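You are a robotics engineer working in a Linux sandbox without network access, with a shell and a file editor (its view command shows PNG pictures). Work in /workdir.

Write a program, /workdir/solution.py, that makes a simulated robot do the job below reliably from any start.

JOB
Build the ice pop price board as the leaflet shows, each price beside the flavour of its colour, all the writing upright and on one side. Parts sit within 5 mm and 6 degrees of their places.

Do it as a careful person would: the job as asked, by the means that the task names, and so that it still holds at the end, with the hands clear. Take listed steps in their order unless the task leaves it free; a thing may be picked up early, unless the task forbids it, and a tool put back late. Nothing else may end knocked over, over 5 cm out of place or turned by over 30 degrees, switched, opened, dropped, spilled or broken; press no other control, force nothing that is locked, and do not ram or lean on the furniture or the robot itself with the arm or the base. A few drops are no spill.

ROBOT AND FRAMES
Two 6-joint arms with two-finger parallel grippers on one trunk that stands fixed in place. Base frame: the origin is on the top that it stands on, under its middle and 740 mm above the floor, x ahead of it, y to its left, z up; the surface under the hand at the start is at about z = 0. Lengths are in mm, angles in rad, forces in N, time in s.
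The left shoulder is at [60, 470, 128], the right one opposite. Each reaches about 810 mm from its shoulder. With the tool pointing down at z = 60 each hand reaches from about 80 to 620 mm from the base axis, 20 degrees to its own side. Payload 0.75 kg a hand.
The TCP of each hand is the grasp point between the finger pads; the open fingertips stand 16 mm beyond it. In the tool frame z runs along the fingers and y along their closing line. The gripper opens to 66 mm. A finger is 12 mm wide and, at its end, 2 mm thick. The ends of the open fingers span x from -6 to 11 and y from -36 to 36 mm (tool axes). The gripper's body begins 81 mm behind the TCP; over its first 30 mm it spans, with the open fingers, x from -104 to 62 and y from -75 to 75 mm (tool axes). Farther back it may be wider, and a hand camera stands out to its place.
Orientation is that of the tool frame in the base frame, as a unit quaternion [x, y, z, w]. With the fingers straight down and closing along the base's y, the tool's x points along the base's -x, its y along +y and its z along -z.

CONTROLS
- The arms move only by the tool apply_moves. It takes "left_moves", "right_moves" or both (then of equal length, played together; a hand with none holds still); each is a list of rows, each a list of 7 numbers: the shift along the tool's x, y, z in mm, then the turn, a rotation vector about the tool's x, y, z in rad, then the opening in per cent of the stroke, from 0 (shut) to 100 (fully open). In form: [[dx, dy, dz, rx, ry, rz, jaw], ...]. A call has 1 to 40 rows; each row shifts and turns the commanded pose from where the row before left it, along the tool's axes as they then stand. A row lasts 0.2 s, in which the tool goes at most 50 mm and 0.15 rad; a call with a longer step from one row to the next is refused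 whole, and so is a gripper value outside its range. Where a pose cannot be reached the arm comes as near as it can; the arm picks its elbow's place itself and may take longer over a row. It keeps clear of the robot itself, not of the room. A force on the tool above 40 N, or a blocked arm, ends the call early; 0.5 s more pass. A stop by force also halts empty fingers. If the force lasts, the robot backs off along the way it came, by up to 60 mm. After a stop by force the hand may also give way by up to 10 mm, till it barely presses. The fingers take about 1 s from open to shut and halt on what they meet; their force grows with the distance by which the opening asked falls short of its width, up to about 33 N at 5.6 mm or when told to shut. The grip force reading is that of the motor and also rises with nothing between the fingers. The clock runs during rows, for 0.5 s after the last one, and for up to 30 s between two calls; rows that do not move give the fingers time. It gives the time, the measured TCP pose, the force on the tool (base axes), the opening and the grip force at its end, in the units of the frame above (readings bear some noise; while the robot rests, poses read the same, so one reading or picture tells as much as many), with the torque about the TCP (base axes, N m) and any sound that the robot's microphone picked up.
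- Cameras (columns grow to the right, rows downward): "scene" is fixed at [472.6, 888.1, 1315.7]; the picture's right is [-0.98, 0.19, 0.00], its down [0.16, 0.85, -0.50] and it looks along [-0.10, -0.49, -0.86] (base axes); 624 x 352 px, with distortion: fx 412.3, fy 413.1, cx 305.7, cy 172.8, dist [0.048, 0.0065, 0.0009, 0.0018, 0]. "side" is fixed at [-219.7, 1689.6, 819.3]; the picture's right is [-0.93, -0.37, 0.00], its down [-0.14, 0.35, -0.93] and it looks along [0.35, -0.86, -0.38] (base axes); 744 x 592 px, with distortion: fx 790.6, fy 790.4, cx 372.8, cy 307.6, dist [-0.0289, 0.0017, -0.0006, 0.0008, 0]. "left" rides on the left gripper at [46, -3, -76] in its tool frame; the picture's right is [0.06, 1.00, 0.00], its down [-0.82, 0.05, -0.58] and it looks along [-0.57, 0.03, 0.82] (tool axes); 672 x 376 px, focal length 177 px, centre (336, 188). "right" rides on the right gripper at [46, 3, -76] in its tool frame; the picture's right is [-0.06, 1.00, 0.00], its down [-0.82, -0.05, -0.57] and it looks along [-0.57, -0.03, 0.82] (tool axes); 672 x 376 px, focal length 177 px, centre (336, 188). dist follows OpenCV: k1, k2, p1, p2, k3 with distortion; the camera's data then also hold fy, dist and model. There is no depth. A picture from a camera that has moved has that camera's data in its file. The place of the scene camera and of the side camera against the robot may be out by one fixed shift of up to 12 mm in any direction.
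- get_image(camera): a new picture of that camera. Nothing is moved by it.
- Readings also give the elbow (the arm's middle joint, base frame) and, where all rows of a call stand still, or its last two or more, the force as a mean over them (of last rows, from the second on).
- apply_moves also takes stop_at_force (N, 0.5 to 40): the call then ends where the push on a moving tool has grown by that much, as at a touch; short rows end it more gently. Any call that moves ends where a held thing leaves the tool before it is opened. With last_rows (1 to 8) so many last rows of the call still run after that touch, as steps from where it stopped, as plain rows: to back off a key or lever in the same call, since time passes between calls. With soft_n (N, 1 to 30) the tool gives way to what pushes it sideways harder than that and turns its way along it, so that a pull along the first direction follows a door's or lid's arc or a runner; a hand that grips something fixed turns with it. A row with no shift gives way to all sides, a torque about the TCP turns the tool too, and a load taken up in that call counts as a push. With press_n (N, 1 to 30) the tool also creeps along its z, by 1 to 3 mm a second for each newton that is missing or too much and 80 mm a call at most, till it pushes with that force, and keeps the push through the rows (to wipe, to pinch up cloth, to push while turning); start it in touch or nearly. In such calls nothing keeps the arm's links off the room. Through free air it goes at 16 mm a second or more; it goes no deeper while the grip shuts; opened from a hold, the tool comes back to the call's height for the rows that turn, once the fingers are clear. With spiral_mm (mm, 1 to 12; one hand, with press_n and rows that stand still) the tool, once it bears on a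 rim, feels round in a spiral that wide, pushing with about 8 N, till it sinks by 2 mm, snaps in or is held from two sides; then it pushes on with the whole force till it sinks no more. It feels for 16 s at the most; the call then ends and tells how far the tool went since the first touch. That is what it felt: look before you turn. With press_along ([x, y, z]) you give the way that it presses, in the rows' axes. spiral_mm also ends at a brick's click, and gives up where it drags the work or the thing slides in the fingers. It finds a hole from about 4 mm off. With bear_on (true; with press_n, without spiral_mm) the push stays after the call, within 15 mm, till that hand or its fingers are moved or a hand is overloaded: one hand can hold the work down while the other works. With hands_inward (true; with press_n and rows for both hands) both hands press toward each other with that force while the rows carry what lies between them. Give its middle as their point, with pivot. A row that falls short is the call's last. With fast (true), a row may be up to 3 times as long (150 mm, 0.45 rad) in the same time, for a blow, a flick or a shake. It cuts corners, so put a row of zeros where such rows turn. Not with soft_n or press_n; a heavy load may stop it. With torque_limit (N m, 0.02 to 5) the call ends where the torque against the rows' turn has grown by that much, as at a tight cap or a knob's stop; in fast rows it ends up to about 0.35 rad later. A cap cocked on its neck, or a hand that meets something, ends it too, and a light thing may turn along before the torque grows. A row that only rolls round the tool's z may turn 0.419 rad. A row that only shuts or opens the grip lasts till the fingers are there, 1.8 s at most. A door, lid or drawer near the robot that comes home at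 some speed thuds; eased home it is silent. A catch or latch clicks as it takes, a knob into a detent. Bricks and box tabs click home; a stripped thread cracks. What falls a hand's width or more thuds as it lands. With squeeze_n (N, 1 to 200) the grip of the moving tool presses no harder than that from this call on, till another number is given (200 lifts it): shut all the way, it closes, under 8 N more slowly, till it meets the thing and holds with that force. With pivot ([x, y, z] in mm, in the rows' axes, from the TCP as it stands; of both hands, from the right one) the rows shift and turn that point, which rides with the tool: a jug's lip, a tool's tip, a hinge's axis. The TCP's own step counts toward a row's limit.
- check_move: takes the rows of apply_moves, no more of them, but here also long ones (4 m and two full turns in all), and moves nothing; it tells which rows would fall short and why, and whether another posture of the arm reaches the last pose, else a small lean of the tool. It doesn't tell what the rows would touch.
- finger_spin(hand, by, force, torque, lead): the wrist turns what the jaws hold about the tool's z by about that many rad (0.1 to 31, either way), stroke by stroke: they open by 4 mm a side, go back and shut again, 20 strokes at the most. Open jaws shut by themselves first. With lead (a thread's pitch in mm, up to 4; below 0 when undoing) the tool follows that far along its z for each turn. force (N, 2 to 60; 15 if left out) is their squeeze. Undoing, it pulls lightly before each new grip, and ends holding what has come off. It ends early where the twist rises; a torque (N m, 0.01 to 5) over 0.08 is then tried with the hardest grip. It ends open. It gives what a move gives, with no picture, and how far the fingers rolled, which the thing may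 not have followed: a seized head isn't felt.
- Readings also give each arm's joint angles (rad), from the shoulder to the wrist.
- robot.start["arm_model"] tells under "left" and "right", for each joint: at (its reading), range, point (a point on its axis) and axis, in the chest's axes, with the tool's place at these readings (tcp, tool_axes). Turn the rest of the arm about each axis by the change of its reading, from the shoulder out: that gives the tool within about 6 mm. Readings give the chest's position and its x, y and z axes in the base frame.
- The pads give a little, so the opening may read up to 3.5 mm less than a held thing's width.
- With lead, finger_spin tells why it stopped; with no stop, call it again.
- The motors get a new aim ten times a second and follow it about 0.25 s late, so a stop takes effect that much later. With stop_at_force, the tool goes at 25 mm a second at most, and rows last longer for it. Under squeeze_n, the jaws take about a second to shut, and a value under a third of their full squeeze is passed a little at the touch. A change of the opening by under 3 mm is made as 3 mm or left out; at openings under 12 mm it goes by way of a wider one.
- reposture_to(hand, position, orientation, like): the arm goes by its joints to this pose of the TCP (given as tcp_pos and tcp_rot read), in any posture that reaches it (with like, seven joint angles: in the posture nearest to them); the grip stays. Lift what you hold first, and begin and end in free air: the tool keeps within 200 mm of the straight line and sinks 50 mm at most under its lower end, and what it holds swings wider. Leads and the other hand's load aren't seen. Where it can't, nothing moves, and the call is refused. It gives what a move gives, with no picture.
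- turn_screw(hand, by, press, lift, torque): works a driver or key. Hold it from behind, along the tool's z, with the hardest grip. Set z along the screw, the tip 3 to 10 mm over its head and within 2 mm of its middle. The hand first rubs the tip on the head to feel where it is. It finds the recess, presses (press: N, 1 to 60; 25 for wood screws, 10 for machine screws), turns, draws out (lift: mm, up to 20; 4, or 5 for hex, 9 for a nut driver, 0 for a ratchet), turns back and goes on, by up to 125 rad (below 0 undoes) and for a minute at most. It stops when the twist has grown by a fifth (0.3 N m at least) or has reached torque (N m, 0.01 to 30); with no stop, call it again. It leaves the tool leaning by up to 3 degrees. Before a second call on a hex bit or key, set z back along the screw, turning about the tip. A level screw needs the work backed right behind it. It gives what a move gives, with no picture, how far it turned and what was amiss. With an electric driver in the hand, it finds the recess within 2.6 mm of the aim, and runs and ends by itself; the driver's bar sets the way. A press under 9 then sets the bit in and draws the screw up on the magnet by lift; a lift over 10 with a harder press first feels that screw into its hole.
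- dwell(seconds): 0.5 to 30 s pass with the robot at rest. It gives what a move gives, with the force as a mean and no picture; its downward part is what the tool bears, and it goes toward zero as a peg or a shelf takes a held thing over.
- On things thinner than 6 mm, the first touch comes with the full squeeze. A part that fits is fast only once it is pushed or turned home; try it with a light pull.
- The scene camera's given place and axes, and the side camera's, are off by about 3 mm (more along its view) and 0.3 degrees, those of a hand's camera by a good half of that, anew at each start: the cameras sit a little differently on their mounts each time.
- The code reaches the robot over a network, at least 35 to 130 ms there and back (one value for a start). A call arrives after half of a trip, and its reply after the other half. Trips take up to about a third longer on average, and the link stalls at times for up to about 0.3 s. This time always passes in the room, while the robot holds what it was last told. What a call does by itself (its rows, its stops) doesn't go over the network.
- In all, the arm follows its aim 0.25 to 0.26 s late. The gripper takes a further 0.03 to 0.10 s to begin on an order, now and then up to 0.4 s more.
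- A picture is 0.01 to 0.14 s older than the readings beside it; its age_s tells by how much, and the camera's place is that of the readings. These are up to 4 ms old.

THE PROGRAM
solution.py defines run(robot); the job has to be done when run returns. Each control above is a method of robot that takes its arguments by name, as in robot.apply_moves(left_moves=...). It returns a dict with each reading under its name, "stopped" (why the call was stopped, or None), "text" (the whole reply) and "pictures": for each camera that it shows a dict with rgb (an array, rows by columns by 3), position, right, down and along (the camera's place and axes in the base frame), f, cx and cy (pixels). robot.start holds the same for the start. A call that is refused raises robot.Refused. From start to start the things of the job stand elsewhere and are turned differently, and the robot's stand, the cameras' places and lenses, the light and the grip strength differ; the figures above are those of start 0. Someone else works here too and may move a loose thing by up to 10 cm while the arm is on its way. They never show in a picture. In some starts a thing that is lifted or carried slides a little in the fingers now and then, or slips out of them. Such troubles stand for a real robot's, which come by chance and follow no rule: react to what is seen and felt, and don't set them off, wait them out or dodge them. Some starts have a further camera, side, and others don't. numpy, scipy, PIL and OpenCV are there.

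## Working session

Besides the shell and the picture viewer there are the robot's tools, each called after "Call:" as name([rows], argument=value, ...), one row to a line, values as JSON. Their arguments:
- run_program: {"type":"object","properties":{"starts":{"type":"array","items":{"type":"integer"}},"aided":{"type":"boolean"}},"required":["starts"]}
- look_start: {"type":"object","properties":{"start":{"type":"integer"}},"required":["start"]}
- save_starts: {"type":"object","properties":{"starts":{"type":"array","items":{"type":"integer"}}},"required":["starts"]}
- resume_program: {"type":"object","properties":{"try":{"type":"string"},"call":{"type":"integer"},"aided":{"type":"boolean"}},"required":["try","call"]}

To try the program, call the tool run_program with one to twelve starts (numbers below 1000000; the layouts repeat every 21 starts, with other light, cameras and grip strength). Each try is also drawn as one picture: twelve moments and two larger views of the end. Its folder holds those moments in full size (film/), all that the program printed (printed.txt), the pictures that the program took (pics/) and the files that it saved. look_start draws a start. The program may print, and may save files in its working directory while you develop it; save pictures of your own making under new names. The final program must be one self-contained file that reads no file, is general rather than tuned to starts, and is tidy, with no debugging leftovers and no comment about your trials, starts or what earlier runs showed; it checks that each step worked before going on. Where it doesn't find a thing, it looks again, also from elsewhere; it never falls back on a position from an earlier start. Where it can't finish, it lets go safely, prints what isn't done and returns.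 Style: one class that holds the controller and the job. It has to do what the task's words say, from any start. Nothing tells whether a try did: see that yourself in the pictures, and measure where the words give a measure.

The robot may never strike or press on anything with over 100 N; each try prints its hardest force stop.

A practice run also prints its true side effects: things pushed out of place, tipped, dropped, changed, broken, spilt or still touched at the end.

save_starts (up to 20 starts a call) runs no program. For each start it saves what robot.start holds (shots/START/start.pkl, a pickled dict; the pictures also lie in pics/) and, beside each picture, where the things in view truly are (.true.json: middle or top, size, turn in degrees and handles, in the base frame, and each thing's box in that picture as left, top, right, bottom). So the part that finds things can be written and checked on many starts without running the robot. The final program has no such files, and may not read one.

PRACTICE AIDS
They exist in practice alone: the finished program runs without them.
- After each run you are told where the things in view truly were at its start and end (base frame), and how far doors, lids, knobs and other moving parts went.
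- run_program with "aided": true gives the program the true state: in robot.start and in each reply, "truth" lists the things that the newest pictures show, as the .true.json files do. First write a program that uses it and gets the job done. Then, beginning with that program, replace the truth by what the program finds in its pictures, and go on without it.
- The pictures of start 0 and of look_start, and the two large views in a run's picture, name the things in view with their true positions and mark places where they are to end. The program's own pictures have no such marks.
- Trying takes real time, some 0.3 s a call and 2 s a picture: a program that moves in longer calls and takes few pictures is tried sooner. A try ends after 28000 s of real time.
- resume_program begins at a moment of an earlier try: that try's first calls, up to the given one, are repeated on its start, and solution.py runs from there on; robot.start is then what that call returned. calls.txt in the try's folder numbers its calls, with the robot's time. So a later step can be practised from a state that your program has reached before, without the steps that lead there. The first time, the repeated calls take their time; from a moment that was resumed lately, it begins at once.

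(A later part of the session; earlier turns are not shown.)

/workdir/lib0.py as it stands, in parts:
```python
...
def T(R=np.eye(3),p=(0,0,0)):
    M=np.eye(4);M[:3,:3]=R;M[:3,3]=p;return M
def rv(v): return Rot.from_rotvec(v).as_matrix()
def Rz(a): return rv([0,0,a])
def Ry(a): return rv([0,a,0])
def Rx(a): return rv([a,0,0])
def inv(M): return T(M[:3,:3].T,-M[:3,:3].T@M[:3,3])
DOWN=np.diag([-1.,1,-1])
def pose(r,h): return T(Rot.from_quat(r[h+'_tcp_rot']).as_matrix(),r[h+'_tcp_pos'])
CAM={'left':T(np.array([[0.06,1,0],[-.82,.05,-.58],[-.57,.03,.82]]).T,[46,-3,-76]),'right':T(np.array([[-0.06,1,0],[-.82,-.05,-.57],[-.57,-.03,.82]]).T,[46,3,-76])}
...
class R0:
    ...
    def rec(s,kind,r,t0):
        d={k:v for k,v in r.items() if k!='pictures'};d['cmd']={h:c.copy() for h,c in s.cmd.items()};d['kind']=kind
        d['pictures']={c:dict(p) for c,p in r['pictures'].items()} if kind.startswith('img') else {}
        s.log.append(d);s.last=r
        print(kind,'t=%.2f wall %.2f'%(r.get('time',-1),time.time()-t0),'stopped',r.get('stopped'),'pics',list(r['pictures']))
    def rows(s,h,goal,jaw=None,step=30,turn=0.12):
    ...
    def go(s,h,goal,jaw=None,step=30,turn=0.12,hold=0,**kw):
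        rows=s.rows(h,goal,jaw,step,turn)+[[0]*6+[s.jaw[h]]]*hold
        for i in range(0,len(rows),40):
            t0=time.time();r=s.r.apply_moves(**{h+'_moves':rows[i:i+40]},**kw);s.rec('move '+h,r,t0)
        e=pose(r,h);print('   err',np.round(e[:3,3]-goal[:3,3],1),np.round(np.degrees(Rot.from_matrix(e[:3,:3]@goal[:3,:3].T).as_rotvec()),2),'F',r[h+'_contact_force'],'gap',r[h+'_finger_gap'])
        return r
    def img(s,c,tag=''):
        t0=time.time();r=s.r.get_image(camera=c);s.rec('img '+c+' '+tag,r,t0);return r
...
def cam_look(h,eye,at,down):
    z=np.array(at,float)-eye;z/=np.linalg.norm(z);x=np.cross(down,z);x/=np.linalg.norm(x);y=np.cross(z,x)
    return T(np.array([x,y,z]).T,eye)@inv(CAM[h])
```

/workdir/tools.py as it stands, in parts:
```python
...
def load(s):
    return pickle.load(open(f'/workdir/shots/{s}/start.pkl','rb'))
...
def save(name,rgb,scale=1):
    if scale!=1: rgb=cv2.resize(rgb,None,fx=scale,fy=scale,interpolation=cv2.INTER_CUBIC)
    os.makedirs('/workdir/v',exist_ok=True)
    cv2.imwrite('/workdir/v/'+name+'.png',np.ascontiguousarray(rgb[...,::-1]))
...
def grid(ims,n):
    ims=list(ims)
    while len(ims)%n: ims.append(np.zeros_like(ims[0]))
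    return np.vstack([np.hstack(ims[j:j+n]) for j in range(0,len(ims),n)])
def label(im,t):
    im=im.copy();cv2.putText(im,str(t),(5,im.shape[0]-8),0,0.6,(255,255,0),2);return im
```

View /workdir/v/a.png

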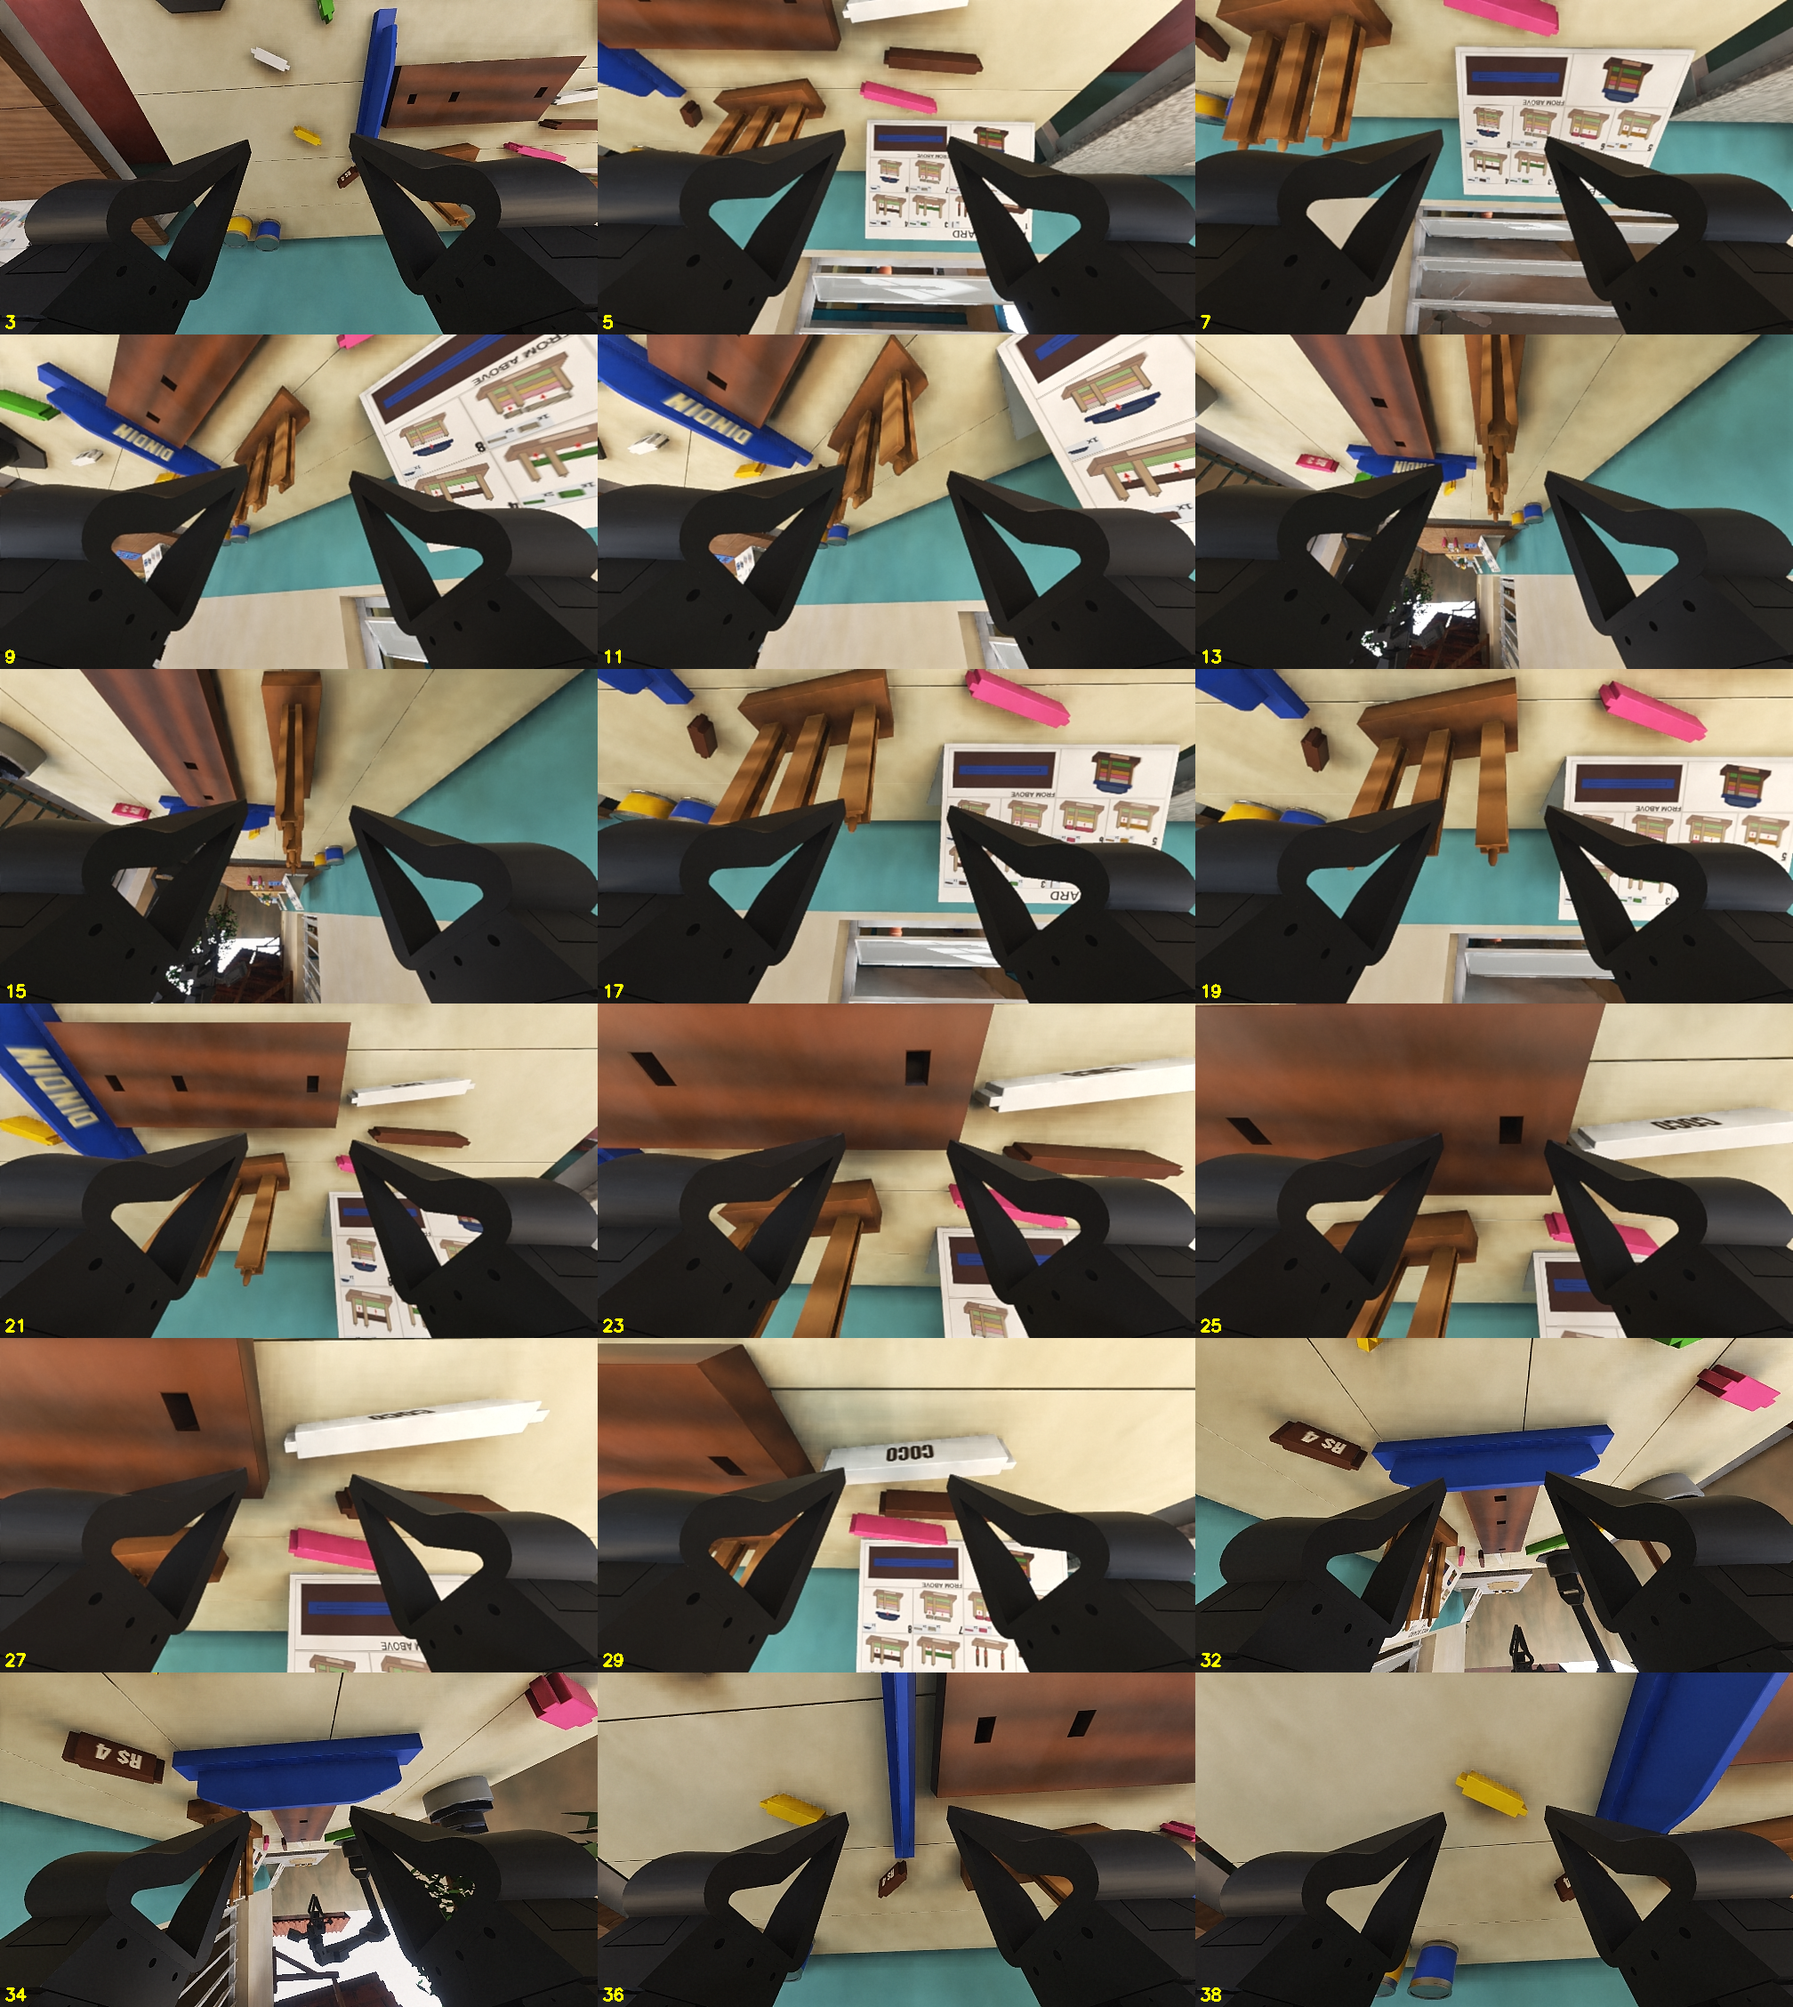

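```bash
cd /workdir; python3 -c "
from tools import *
L=pickle.load(open('runs/002_start0/log.pkl','rb'))
def cr(i,x,y,w=160,h=160,k=4):
    im=list(L[i]['pictures'].values())[0]['rgb'][y:y+h,x:x+w]
    im=(255*(im/255.)**0.7).astype(np.uint8)
    return cv2.resize(im,None,fx=k,fy=k,interpolation=cv2.INTER_CUBIC)
save('a',grid([cr(13,260,50),cr(11,250,50),cr(19,260,80),cr(29,380,70),cr(23,320,10),cr(27,300,30)],3))
"
```

```text
(no output)
```

View /workdir/v/a.png

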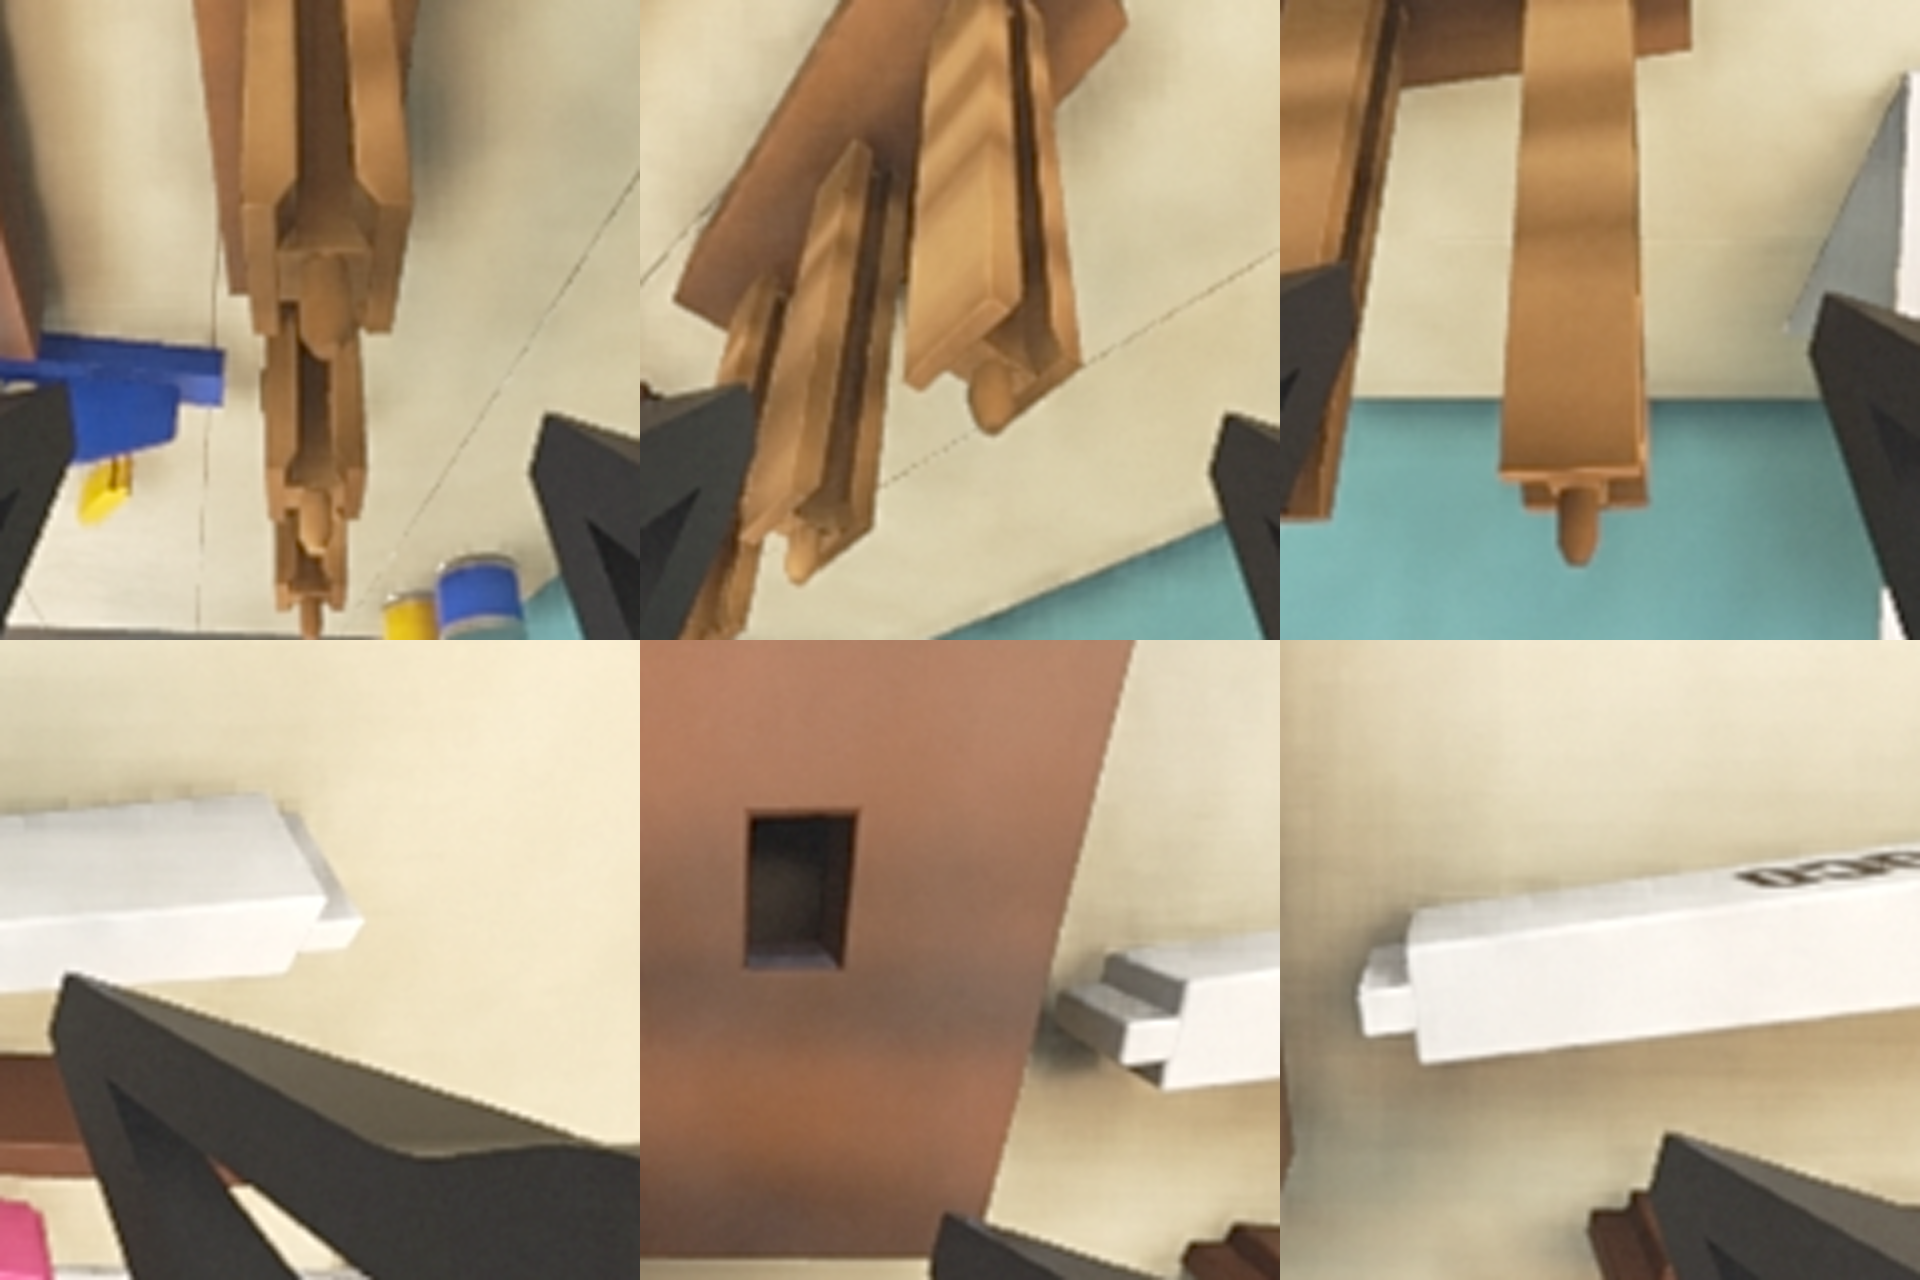

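```bash
cd /workdir; cat >> lib0.py <<'E'
SH={'left':np.array([60,470,128.]),'right':np.array([60,-470,128.])}
SG={'left':np.array([-1,1,1,-1,1,-1.]),'right':np.ones(6)}
L1=np.hypot(300,60);AL=np.arctan2(60,300);L2=300.;L3=199.7
def joints(r,h): return np.delete(np.array(r[h+'_joint angles']),2)*SG[h]
def fk(h,q):
    R=Rz(q[0])@Ry(q[1]);e=SH[h]+R@[60,0,300];R=R@Ry(q[2]);w=e+R@[0,0,L2];R=R@Rz(q[3])@Ry(q[4])@Rz(q[5])
    return T(R,w+R@[0,0,L3])
def ik(h,M):
    w=M[:3,3]-L3*M[:3,2]-SH[h];a=np.arctan2(w[1],w[0]);r=np.hypot(w[0],w[1]);d=np.linalg.norm(w)
    c=(d*d-L1*L1-L2*L2)/(2*L1*L2)
    if abs(c)>1:return None
    e=np.arccos(c);s=np.arctan2(r,w[2])-np.arctan2(L2*np.sin(e),L1+L2*np.cos(e))
    q2=s-AL;q3=e+AL;R=(Rz(a)@Ry(q2+q3)).T@M[:3,:3]
    return np.array([a,q2,q3,np.arctan2(R[1,2],R[0,2]),np.arccos(np.clip(R[2,2],-1,1)),np.arctan2(R[2,1],-R[2,0])])
def ok(h,M):
    q=ik(h,M)
    return q is not None and q[1]<1.15 and q[2]>0.5 and abs(q[3])<1.5 and .3<q[4]<2.12 and abs(q[5])<2.9
E
cat > e2.py <<'E'
def run(robot):
    s=R0(robot);rng=np.random.default_rng(1)
    P=lambda x,y,z,yaw=0,tilt=0:T(Rz(np.radians(yaw))@DOWN@Ry(np.radians(tilt)),[x,y,z])
    foot=[t for t in robot.start['truth'] if t['name']=='price board foot'][0]
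    c=np.array(foot['centre'])
    def gj(h,M):
        q0=ik(h,s.cmd[h]);q1=ik(h,M);n=int(np.ceil(np.abs(q1-q0).max()/0.1));rows=[]
        for i in range(1,n+1): rows+=s.rows(h,fk(h,q0+(q1-q0)*i/n),step=49,turn=0.149)
        for i in range(0,len(rows),40):
            t0=time.time();r=robot.apply_moves(**{h+'_moves':rows[i:i+40]});s.rec('move '+h,r,t0)
    gj('right',P(250,-470,300));gj('left',P(250,450,300))
    for h,y in(('left',1),('right',-1)):
        gj(h,P(250,y*250,200,0,20))
        for jaw in (100,75,50,36,27,15,0,100):
            s.go(h,s.cmd[h],jaw=jaw,hold=4);s.img(h,'jaw')
        gj(h,P(250,y*250,280,0,0))
        k=0
        while k<22:
            eye=np.array([rng.uniform(120,380),y*rng.uniform(50,400),rng.uniform(280,400)])
            M=cam_look(h,eye,c+rng.normal(0,20,3),rv([0,0,rng.uniform(-3,3)])@[1,0,0])
            M=T(rv(M[:3,1]*-0.0)@M[:3,:3],M[:3,3]);C=M@CAM[h];C=C@T(Rx(-0.42));M=C@inv(CAM[h])
            if not ok(h,M) or M[2,3]<245:continue
            gj(h,M);s.img(h,'cal');k+=1
        gj(h,P(320,y*100+c[1],250,0,0) if ok(h,P(320,y*100+c[1],250,0,0)) else P(320,y*150,250))
        s.go(h,P(c[0]+20,y*180,130,0,0));s.img(h,'step')
        for ax in range(3):
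            for d in [2]*5+[-2]*8+[2]*3:
                M=s.cmd[h].copy();M[ax,3]+=d;s.go(h,M)
                if h=='left':s.img(h,'step')
        gj(h,P(250,y*250,280,0,0));gj(h,P(250,y*450,300))
    s.save()
E
cat lib0.py e2.py > solution.py
```

```text
(no output)
```

Call:
run_program(starts=[1,4,18], aided=true)

```text
start 1: the program ran to its end; ended at 358 s after 283 calls; force stops 0; side effects: none; picture: runs/003_start1/film.png
truly, at the start (base frame, mm): price board foot middle [300.0, 42.0, 20.0], turned -90.0 degrees; grooved post middle [526.0, 102.0, 110.0], turned -115.0 degrees; grooved post middle [496.0, 39.0, 110.0], turned -115.0 degrees; grooved post middle [466.0, -24.0, 110.0], turned -115.0 degrees; coconut slat middle [306.0, 372.0, 16.0], turned -81.0 degrees; white price tile middle [306.0, -348.0, 16.0], turned 99.0 degrees; strawberry slat middle [477.0, 292.0, 16.0], turned -92.0 degrees; pink price tile middle [95.0, -204.0, 16.0], turned 101.0 degrees; mango slat middle [230.0, 392.0, 16.0], turned 89.0 degrees; yellow price tile middle [572.0, -329.0, 16.0], turned 109.0 degrees; chocolate slat middle [397.0, 322.0, 16.0], turned 95.0 degrees; brown price tile middle [172.0, -150.0, 16.0], turned 85.0 degrees; lime slat middle [63.0, 135.0, 16.0], turned 77.0 degrees; green price tile middle [363.0, -234.0, 16.0], turned -153.0 degrees; headboard middle [454.0, -275.0, 39.0], turned -87.0 degrees; post block middle [496.0, 39.0, 19.0], turned -115.0 degrees
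truly, at the end (base frame, mm): price board foot middle [300.0, 42.0, 20.0], turned -90.0 degrees; grooved post middle [526.0, 102.0, 110.0], turned -115.0 degrees; grooved post middle [496.0, 39.0, 110.0], turned -115.0 degrees; grooved post middle [466.0, -24.0, 110.0], turned -115.0 degrees; coconut slat middle [306.0, 372.0, 16.0], turned -81.0 degrees; white price tile middle [306.0, -348.0, 16.0], turned 99.0 degrees; strawberry slat middle [477.0, 292.0, 16.0], turned -92.0 degrees; pink price tile middle [95.0, -204.0, 16.0], turned 101.0 degrees; mango slat middle [230.0, 392.0, 16.0], turned 89.0 degrees; yellow price tile middle [572.0, -329.0, 16.0], turned 109.0 degrees; chocolate slat middle [397.0, 322.0, 16.0], turned 95.0 degrees; brown price tile middle [172.0, -150.0, 16.0], turned 85.0 degrees; lime slat middle [63.0, 135.0, 16.0], turned 77.0 degrees; green price tile middle [363.0, -234.0, 16.0], turned -153.0 degrees; headboard middle [454.0, -275.0, 39.0], turned -87.0 degrees
s []
   err [-1.7  3.7 -2.7] [-0.23  0.23  0.34] F [2.3, 3.7, 0.7] gap 65.6
move right t=340.70 wall 0.66 stopped None pics []
   err [-1.7  1.7 -2.7] [-0.23  0.23  0.34] F [1.1, 0.5, -0.7] gap 65.6
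move right t=341.40 wall 0.66 stopped None pics []
   err [-1.7 -0.3 -2.7] [-0.23  0.23  0.34] F [-0.4, -0.5, -0.3] gap 65.6
move right t=342.20 wall 0.67 stopped None pics []
   err [-1.9 -2.2 -1.6] [-0.34  0.23  0.23] F [-1.0, -2.1, -0.8] gap 65.6
move right t=343.00 wall 0.65 stopped None pics []
   err [-1.7 -1.8 -2.6] [-0.34  0.23  0.23] F [-1.7, -1.3, -1.0] gap 65.6
move right t=343.70 wall 0.65 stopped None pics []
   err [-1.5 -1.6 -2.8] [-0.34  0.23  0.23] F [-0.9, -1.0, -2.3] gap 65.6
move right t=344.50 wall 0.61 stopped None pics []
   err [-0.8 -1.1 -2.4] [-0.34  0.23  0.11] F [-1.1, -2.5, -1.5] gap 65.6
move right t=345.20 wall 0.62 stopped None pics []
   err [-1.5 -1.3 -3.9] [-0.46  0.46  0.11] F [-1.4, -1.8, -1.6] gap 65.6
move right t=346.00 wall 0.63 stopped None pics []
   err [-2.  -1.8 -5.7] [-0.69  0.46  0.11] F [-1.2, -1.2, -2.2] gap 65.6
move right t=346.80 wall 0.61 stopped None pics []
   err [-1.5 -1.2 -3.6] [-0.46  0.46  0.11] F [0.7, 1.4, 0.1] gap 65.6
move right t=347.50 wall 0.61 stopped None pics []
   err [-0.5 -0.4 -1.6] [-0.23  0.11  0.11] F [0.4, -0.1, -0.2] gap 65.6
move right t=348.30 wall 0.62 stopped None pics []
   err [0.5 0.5 0.5] [ 0.   -0.11  0.11] F [1.3, -0.3, 1.4] gap 65.6
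move right t=349.00 wall 0.62 stopped None pics []
   err [1.  1.2 2.4] [ 0.34 -0.34  0.11] F [1.4, -0.2, 2.8] gap 65.6
move right t=349.80 wall 0.65 stopped None pics []
   err [0.8 1.  2.4] [ 0.34 -0.34  0.11] F [0.9, 1.2, 1.1] gap 65.6
move right t=350.60 wall 0.72 stopped None pics []
   err [0.6 0.4 2.5] [ 0.23 -0.46  0.11] F [0.7, 1.5, 1.2] gap 65.6
move right t=351.30 wall 0.66 stopped None pics []
   err [0.9 0.8 3.7] [ 0.46 -0.46  0.11] F [1.0, 0.9, 1.4] gap 65.6
move right t=352.10 wall 1.03 stopped None pics []
   err [1.  1.  4.9] [ 0.57 -0.57  0.11] F [0.2, 0.7, 1.7] gap 65.6
move right t=352.80 wall 0.65 stopped None pics []
   err [0.6 0.5 2.9] [ 0.34 -0.46  0.11] F [1.2, 0.9, 0.5] gap 65.6
move right t=353.60 wall 0.65 stopped None pics []
   err [-0.3 -0.2  0.6] [ 0.23 -0.23  0.11] F [-0.3, -0.4, 1.3] gap 65.6
move right t=354.40 wall 0.64 stopped None pics []
   err [-0.8 -1.  -1.3] [0.   0.   0.11] F [0.5, 0.7, 0.1] gap 65.6
move right t=355.90 wall 1.36 stopped None pics []
move right t=358.10 wall 1.83 stopped None pics []

start 4: the program ran to its end; ended at 355 s after 282 calls; force stops 0; side effects: none; picture: runs/003_start4/film.png
truly, at the start (base frame, mm): price board foot middle [297.0, 47.0, 20.0], turned -105.0 degrees; grooved post middle [488.0, 96.0, 110.0], turned -90.0 degrees; grooved post middle [488.0, 26.0, 110.0], turned -90.0 degrees; grooved post middle [488.0, -44.0, 110.0], turned -90.0 degrees; coconut slat middle [342.0, 348.0, 16.0], turned -80.0 degrees; white price tile middle [264.0, -242.0, 16.0], turned -13.0 degrees; strawberry slat middle [549.0, 256.0, 16.0], turned 98.0 degrees; pink price tile middle [72.0, -154.0, 16.0], turned -94.0 degrees; mango slat middle [142.0, 269.0, 16.0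], turned -3.0 degrees; yellow price tile middle [597.0, -83.0, 16.0], turned 86.0 degrees; chocolate slat middle [442.0, 382.0, 16.0], turned -87.0 degrees; brown price tile middle [184.0, -361.0, 16.0], turned 87.0 degrees; lime slat middle [262.0, 376.0, 16.0], turned -89.0 degrees; green price tile middle [145.0, 123.0, 16.0], turned -102.0 degrees; headboard middle [554.0, -305.0, 39.0], turned 60.0 degrees; post block middle [488.0, 26.0, 19.0], turned -90.0 degrees
truly, at the end (base frame, mm): price board foot middle [297.0, 47.0, 20.0], turned -105.0 degrees; grooved post middle [488.0, 96.0, 110.0], turned -90.0 degrees; grooved post middle [488.0, 26.0, 110.0], turned -90.0 degrees; grooved post middle [488.0, -44.0, 110.0], turned -90.0 degrees; coconut slat middle [342.0, 348.0, 16.0], turned -80.0 degrees; white price tile middle [264.0, -242.0, 16.0], turned -13.0 degrees; strawberry slat middle [549.0, 256.0, 16.0], turned 98.0 degrees; pink price tile middle [72.0, -154.0, 16.0], turned -94.0 degrees; mango slat middle [142.0, 269.0, 16.0], turned -3.0 degrees; yellow price tile middle [597.0, -83.0, 16.0], turned 86.0 degrees; chocolate slat middle [442.0, 382.0, 16.0], turned -87.0 degrees; brown price tile middle [184.0, -361.0, 16.0], turned 87.0 degrees; lime slat middle [262.0, 376.0, 16.0], turned -89.0 degrees; green price tile middle [145.0, 123.0, 16.0], turned -102.0 degrees; headboard middle [554.0, -305.0, 39.0], turned 60.0 degrees
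3  0.23] F [1.4, 2.6, 0.5] gap 66.0
move right t=337.30 wall 0.62 stopped None pics []
   err [-2.1 -3.  -8.9] [-1.49  0.23  0.34] F [0.7, 1.1, -0.1] gap 66.0
move right t=338.10 wall 0.63 stopped None pics []
   err [-2.2 -5.1 -8.9] [-1.6   0.23  0.34] F [-0.1, -1.1, -1.2] gap 66.0
move right t=338.80 wall 0.64 stopped None pics []
   err [-1.8 -6.3 -8.2] [-1.49  0.23  0.23] F [-1.7, -2.4, -0.4] gap 66.0
move right t=339.60 wall 0.67 stopped None pics []
   err [-2.2 -6.8 -9.3] [-1.6   0.34  0.23] F [-0.8, -1.8, -1.9] gap 66.0
move right t=340.30 wall 0.67 stopped None pics []
   err [-1.5 -6.1 -9.4] [-1.6   0.34  0.23] F [-1.4, -1.8, -1.4] gap 66.0
move right t=341.10 wall 0.69 stopped None pics []
   err [ -1.9  -6.4 -10.2] [-1.72  0.46  0.23] F [0.3, -0.5, -1.3] gap 66.0
move right t=341.80 wall 0.68 stopped None pics []
   err [ -2.1  -6.3 -11.3] [-1.83  0.46  0.34] F [0.4, -1.0, -1.4] gap 66.0
move right t=342.60 wall 0.69 stopped None pics []
   err [ -2.3  -6.6 -12.7] [-1.83  0.57  0.34] F [0.5, -0.8, -1.3] gap 66.0
move right t=343.40 wall 0.68 stopped None pics []
   err [ -2.2  -6.5 -10.6] [-1.83  0.57  0.34] F [-0.8, -0.4, -2.1] gap 66.0
move right t=344.10 wall 0.72 stopped None pics []
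   err [-1.3 -5.2 -8.6] [-1.6   0.23  0.34] F [0.4, -0.3, -0.2] gap 66.0
move right t=344.90 wall 0.67 stopped None pics []
   err [-0.6 -4.5 -6.5] [-1.38  0.11  0.34] F [0.0, -0.1, 1.1] gap 66.0
move right t=345.60 wall 0.68 stopped None pics []
   err [ 0.5 -3.5 -5.4] [-1.03 -0.23  0.34] F [1.3, 2.1, 0.5] gap 66.0
move right t=346.40 wall 0.64 stopped None pics []
   err [ 0.3 -3.6 -4.3] [-1.03 -0.34  0.34] F [1.5, 1.4, 0.6] gap 66.0
move right t=347.10 wall 0.64 stopped None pics []
   err [ 0.8 -3.1 -2.7] [-0.8  -0.46  0.34] F [1.4, 0.2, 0.3] gap 66.0
move right t=347.90 wall 0.65 stopped None pics []
   err [ 0.4 -3.4 -2.1] [-0.8  -0.46  0.34] F [1.4, 0.1, 1.0] gap 66.0
move right t=348.60 wall 0.65 stopped None pics []
   err [ 0.7 -3.1 -1.9] [-0.8  -0.46  0.34] F [0.5, 0.9, 1.3] gap 66.0
move right t=349.40 wall 0.72 stopped None pics []
   err [ 0.2 -3.6 -4. ] [-0.92 -0.34  0.34] F [0.3, -0.6, 0.9] gap 66.0
move right t=350.10 wall 0.65 stopped None pics []
   err [-0.5 -4.6 -6. ] [-1.15 -0.11  0.34] F [-0.6, -0.8, -0.6] gap 66.0
move right t=350.90 wall 0.92 stopped None pics []
   err [-1.6 -5.3 -7.9] [-1.38  0.11  0.34] F [-1.2, -2.3, -1.5] gap 66.0
move right t=352.40 wall 1.37 stopped None pics []
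move right t=354.60 wall 1.89 stopped None pics []

start 18: the program ran to its end; ended at 386 s after 281 calls; force stops 0; side effects: none; picture: runs/003_start18/film.png
truly, at the start (base frame, mm): price board foot middle [240.0, -24.0, 20.0], turned 107.0 degrees; grooved post middle [532.0, 91.0, 110.0], turned -117.0 degrees; grooved post middle [500.0, 29.0, 110.0], turned -117.0 degrees; grooved post middle [468.0, -33.0, 110.0], turned -117.0 degrees; coconut slat middle [486.0, 278.0, 16.0], turned 93.0 degrees; white price tile middle [278.0, -283.0, 16.0], turned 96.0 degrees; strawberry slat middle [574.0, 267.0, 16.0], turned -84.0 degrees; pink price tile middle [132.0, -302.0, 16.0], turned -37.0 degrees; mango slat middle [187.0, 311.0, 16.0], turned -119.0 degrees; yellow price tile middle [567.0, -285.0, 16.0], turned 156.0 degrees; chocolate slat middle [404.0, 365.0, 16.0], turned -67.0 degrees; brown price tile middle [487.0, -337.0, 16.0], turned -119.0 degrees; lime slat middle [283.0, 287.0, 16.0], turned 93.0 degrees; green price tile middle [378.0, -332.0, 16.0], turned 162.0 degrees; headboard middle [551.0, -191.0, 39.0], turned -172.0 degrees; post block middle [500.0, 29.0, 19.0], turned -117.0 degrees
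truly, at the end (base frame, mm): price board foot middle [240.0, -24.0, 20.0], turned 107.0 degrees; grooved post middle [532.0, 91.0, 110.0], turned -117.0 degrees; grooved post middle [500.0, 29.0, 110.0], turned -117.0 degrees; grooved post middle [468.0, -33.0, 110.0], turned -117.0 degrees; coconut slat middle [486.0, 278.0, 16.0], turned 93.0 degrees; white price tile middle [278.0, -283.0, 16.0], turned 96.0 degrees; strawberry slat middle [574.0, 267.0, 16.0], turned -84.0 degrees; pink price tile middle [132.0, -302.0, 16.0], turned -37.0 degrees; mango slat middle [187.0, 311.0, 16.0], turned -119.0 degrees; yellow price tile middle [567.0, -285.0, 16.0], turned 156.0 degrees; chocolate slat middle [404.0, 365.0, 16.0], turned -67.0 degrees; brown price tile middle [487.0, -337.0, 16.0], turned -119.0 degrees; lime slat middle [283.0, 287.0, 16.0], turned 93.0 degrees; green price tile middle [378.0, -332.0, 16.0], turned 162.0 degrees; headboard middle [551.0, -191.0, 39.0], turned -172.0 degrees
68 stopped None pics []
   err [-0.9  5.1 -0.9] [0.23 0.   0.11] F [2.0, 3.6, 0.9] gap 66.0
move right t=367.20 wall 0.69 stopped None pics []
   err [-1.   3.  -1.1] [0.23 0.   0.11] F [2.1, 3.3, 0.0] gap 66.0
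move right t=368.00 wall 0.69 stopped None pics []
   err [-1.   1.  -1.1] [0.23 0.   0.11] F [-0.5, 0.7, 0.8] gap 66.0
move right t=368.80 wall 0.68 stopped None pics []
   err [-1.1 -1.2 -1. ] [0.11 0.   0.11] F [-1.9, -2.0, -0.7] gap 66.0
move right t=369.60 wall 0.64 stopped None pics []
   err [-1.2 -1.3 -2.4] [0.11 0.11 0.11] F [-1.1, -1.1, -1.8] gap 66.0
move right t=370.40 wall 0.75 stopped None pics []
   err [-1.5 -1.5 -3.8] [-0.11  0.11  0.11] F [-0.9, -1.1, -1.8] gap 66.0
move right t=371.30 wall 0.69 stopped None pics []
   err [-1.  -1.1 -3.9] [0.   0.11 0.11] F [-1.5, -1.0, -2.7] gap 66.0
move right t=372.10 wall 0.68 stopped None pics []
   err [-1.2 -1.3 -4.8] [-0.23  0.23  0.11] F [-1.6, 0.0, -1.9] gap 66.0
move right t=372.90 wall 0.76 stopped None pics []
   err [-1.1 -1.6 -5.9] [-0.34  0.34  0.11] F [-0.6, -0.4, -2.5] gap 66.0
move right t=373.70 wall 0.70 stopped None pics []
   err [-1.1 -1.6 -3.9] [-0.34  0.34  0.11] F [-0.2, 0.6, -1.3] gap 66.0
move right t=374.60 wall 0.68 stopped None pics []
   err [-0.8 -0.6 -2.1] [-0.11  0.23  0.11] F [0.6, 0.1, -0.2] gap 66.0
move right t=375.40 wall 0.95 stopped None pics []
   err [ 0.3  0.6 -0.1] [ 0.34 -0.11  0.11] F [0.2, 0.5, -0.1] gap 66.0
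move right t=376.20 wall 0.68 stopped None pics []
   err [0.7 1.6 1.9] [ 0.46 -0.34  0.11] F [1.6, 1.9, 1.3] gap 66.0
move right t=377.00 wall 0.68 stopped None pics []
   err [1.2 2.  3.3] [ 0.69 -0.34  0.11] F [0.5, 1.0, 0.4] gap 66.0
move right t=377.90 wall 0.70 stopped None pics []
   err [0.4 1.  2.7] [ 0.57 -0.34  0.11] F [1.4, 2.4, 0.4] gap 66.0
move right t=378.70 wall 0.69 stopped None pics []
   err [0.8 1.6 4.5] [ 0.8  -0.46  0.11] F [1.0, 0.5, 2.8] gap 66.0
move right t=379.50 wall 0.66 stopped None pics []
   err [1.3 2.3 5.4] [ 1.03 -0.57  0.11] F [0.7, 0.6, 2.1] gap 66.0
move right t=380.30 wall 0.65 stopped None pics []
   err [1.1 2.  3.2] [ 0.92 -0.46  0.11] F [0.7, 0.5, 1.3] gap 66.0
move right t=381.10 wall 0.64 stopped None pics []
   err [0.4 0.5 1.5] [ 0.46 -0.23  0.11] F [1.5, 1.0, -0.9] gap 66.0
move right t=382.00 wall 0.64 stopped None pics []
   err [-0.2  0.  -0.8] [ 0.34 -0.11  0.11] F [0.0, 0.7, -1.9] gap 66.0
move right t=383.60 wall 1.31 stopped None pics []
move right t=385.80 wall 1.84 stopped None pics []
```

```bash
ls /workdir/runs
```

```text
002_start0
003_start1
003_start18
003_start4
```

```bash
cd /workdir; cat > a1.py <<'E'
from tools import *
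from lib0 import *
np.set_printoptions(precision=1,suppress=True,linewidth=200)
for run in('003_start1','003_start4','003_start18'):
  L=pickle.load(open(f'runs/{run}/log.pkl','rb'))
  for h in('left','right'):
    M=[d for d in L if d['kind']=='move '+h]
    E=[];fe=[]
    for a,d in zip(M,M[1:]):
        q=joints(d,h);qc=ik(h,d['cmd'][h]);dq=q-joints(a,h);E.append(np.r_[q-qc,dq]*1000)
        fe.append(fk(h,q)[:3,3]-pose(d,h)[:3,3])
    E=np.array(E);print(run,h,'fk err',np.mean(fe,0),np.std(fe,0))
    for j in range(6):
        p=E[E[:,6+j]>2,j];n=E[E[:,6+j]<-2,j];print('  j%d  + %.1f±%.1f   - %.1f±%.1f'%(j+1,np.median(p),p.std(),np.median(n),n.std()))
    if run=='003_start4' and h=='right': print(E[-52:-20])
E
python3 a1.py;  python3 -c "
from tools import *
L=pickle.load(open('runs/003_start1/log.pkl','rb'))
ims=[label(p['rgb'],'%d %.1f'%(i,L[i-1][c+'_finger_gap'])) for i,d in enumerate(L) for c,p in d['pictures'].items() if 'jaw' in d['kind']][:7]
ims+=[label(p['rgb'],i) for i,d in enumerate(L) for c,p in d['pictures'].items() if 'cal' in d['kind']][:5]
save('a',grid(ims,3))
"
```

```text
003_start1 left fk err [ 0.2 -0.3 -0. ] [0.3 0.3 0.4]
  j1  + -6.2±14.4   - 3.1±5.1
  j2  + -7.4±4.3   - 9.8±11.2
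  j3  + -4.3±4.8   - 11.8±6.4
  j4  + -3.0±5.7   - -3.0±10.2
  j5  + -1.1±7.2   - 1.0±2.5
  j6  + -8.2±6.3   - 2.9±81.4
003_start1 right fk err [0.2 0.3 0.1] [0.2 0.2 0.3]
  j1  + -2.5±13.3   - 10.1±18.7
  j2  + -7.5±25.0   - 6.3±8.0
  j3  + -6.9±4.9   - 9.7±23.1
  j4  + 3.7±18.0   - 1.7±16.4
  j5  + -1.2±10.1   - 0.2±4.4
  j6  + -5.6±39.2   - 5.9±152.3
003_start4 left fk err [ 0.3 -0.3 -0.1] [0.2 0.2 0.3]
  j1  + -5.2±14.0   - 4.6±4.3
  j2  + -3.9±3.8   - 10.2±10.4
  j3  + -9.9±5.5   - 6.1±6.8
  j4  + 2.8±4.7   - -1.3±10.0
  j5  + 0.5±6.9   - 3.2±3.5
  j6  + -5.4±5.2   - 3.8±77.0
003_start4 right fk err [0.2 0.2 0. ] [0.2 0.2 0.4]
  j1  + 7.5±12.1   - 11.3±6.7
  j2  + -0.9±26.6   - 15.3±8.2
  j3  + 7.6±3.9   - 22.9±22.5
  j4  + -22.3±8.0   - -22.9±14.9
  j5  + -5.2±5.9   - -2.5±5.6
  j6  + -2.3±9.0   - 11.2±179.1
[[   14.7    -1.9    35.9   -16.     -9.6   -11.3  -152.    972.  -1174.     89.    956.   3561. ]
 [   11.3    19.8     6.2   -16.      0.4    11.3  -171.   -389.   1005.      0.   -614.   -145. ]
 [   13.2    13.6    14.8   -16.     -5.1    11.2    -2.     -2.      3.      0.     -4.     -4. ]
 [   12.      9.5    20.5   -16.     -4.6    12.     -5.      0.      0.      0.      2.     -3. ]
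 [   10.8     5.3    25.2   -16.     -6.1    10.8    -5.      0.     -1.      0.      0.     -5. ]
 [   10.6     1.     24.    -16.     -5.6    10.6    -4.      0.     -7.      0.      2.     -4. ]
 [   11.3    -1.2    23.8   -16.     -5.2     9.3    -3.      2.     -6.      0.      2.     -5. ]
 [    7.6     3.     18.    -16.     -3.6     5.6     0.      0.      0.      0.      0.      0. ]
 [    3.8     7.3    12.2   -16.     -4.1     1.8     0.      0.      0.      0.     -2.      0. ]
 [    0.     11.5     8.5   -16.     -4.6    -2.      0.      0.      2.      0.     -2.      0. ]
 [   -0.8    15.6     6.8   -16.     -3.1    -1.8     3.      0.      4.      0.      0.      4. ]
 [   -0.7    17.8     9.2   -16.     -3.6    -2.7     4.     -2.      8.      0.     -2.      3. ]
 [    2.5    20.9     7.6   -16.     -3.2     0.5     7.     -1.      4.      0.     -1.      7. ]
 [   -1.4    19.1     5.1   -16.     -1.8    -3.4     0.     -6.      3.      0.      0.      0. ]
 [   -0.4    18.2     8.6   -16.     -2.4    -2.4     5.     -5.      9.      0.     -2.      5. ]
 [    5.6    14.1    14.1   -16.     -3.8     1.6     2.      0.      0.      0.      0.      0. ]
 [    9.5     9.9    19.6   -16.     -5.2     5.5     0.      0.      0.      0.      0.      0. ]
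 [   11.3     5.8    23.2   -16.     -4.6     9.3    -2.      0.     -2.      0.      2.      0. ]
 [    7.9     1.1    22.6   -16.     -5.3     5.9     0.      0.     -7.      0.      1.      0. ]
 [    4.6    -3.6    28.    -16.     -6.9     2.6     0.      0.     -1.      0.      0.      0. ]
 [    1.2    -1.3    23.4   -16.     -6.7    -0.8     0.      7.    -11.      0.      2.      0. ]
 [   -0.1    -1.1    24.9   -16.     -6.4    -2.1     2.      5.     -5.      0.      2.      2. ]
 [   -0.4     0.2    26.4   -16.     -6.2    -3.4     3.      6.     -5.      0.      2.      2. ]
 [    2.9     4.9    19.9   -16.     -3.4    -0.1     0.      0.      0.      0.      1.      0. ]
 [    6.2     9.7    13.4   -16.     -1.7     3.2     0.      0.      0.      0.      0.      0. ]
 [    9.6    14.4     7.    -16.     -0.9     6.6     0.      0.      0.      0.     -1.      0. ]
 [   10.9    19.1     8.6   -16.     -3.3     9.9    -2.      0.      8.      0.     -4.      0. ]
 [   11.3    17.8     9.2   -16.     -3.6     9.3    -3.     -6.      7.      0.     -2.     -4. ]
 [   10.8    19.5     8.9   -16.     -5.     10.8    -4.     -3.      6.      0.     -3.     -2. ]
 [   11.2    17.1     9.7   -16.     -3.4     9.2    -3.     -7.      7.      0.      0.     -5. ]
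 [   10.7    17.8     8.4   -16.     -1.8    10.7    -4.     -4.      5.      0.      0.     -2. ]
 [    7.2    13.1    14.7   -16.     -5.4     6.2     0.      0.      0.      0.     -2.     -1. ]]
003_start18 left fk err [ 0.2 -0.4  0. ] [0.3 0.2 0.3]
  j1  + -9.0±7.3   - 3.5±4.9
  j2  + -7.9±4.3   - 7.4±6.5
  j3  + -2.9±4.2   - 14.4±5.4
  j4  + 0.8±6.6   - -1.6±5.6
  j5  + -7.9±5.9   - -5.1±3.1
  j6  + -9.4±5.7   - 0.5±7.5
003_start18 right fk err [ 0.2  0.3 -0. ] [0.2 0.3 0.3]
  j1  + -4.7±12.0   - 3.2±13.0
  j2  + -10.8±22.9   - 5.8±5.5
  j3  + -4.1±4.0   - 12.0±22.6
  j4  + 9.5±6.7   - 0.3±14.8
  j5  + -6.1±8.2   - -2.7±6.8
  j6  + -7.4±9.4   - 1.9±140.1
```

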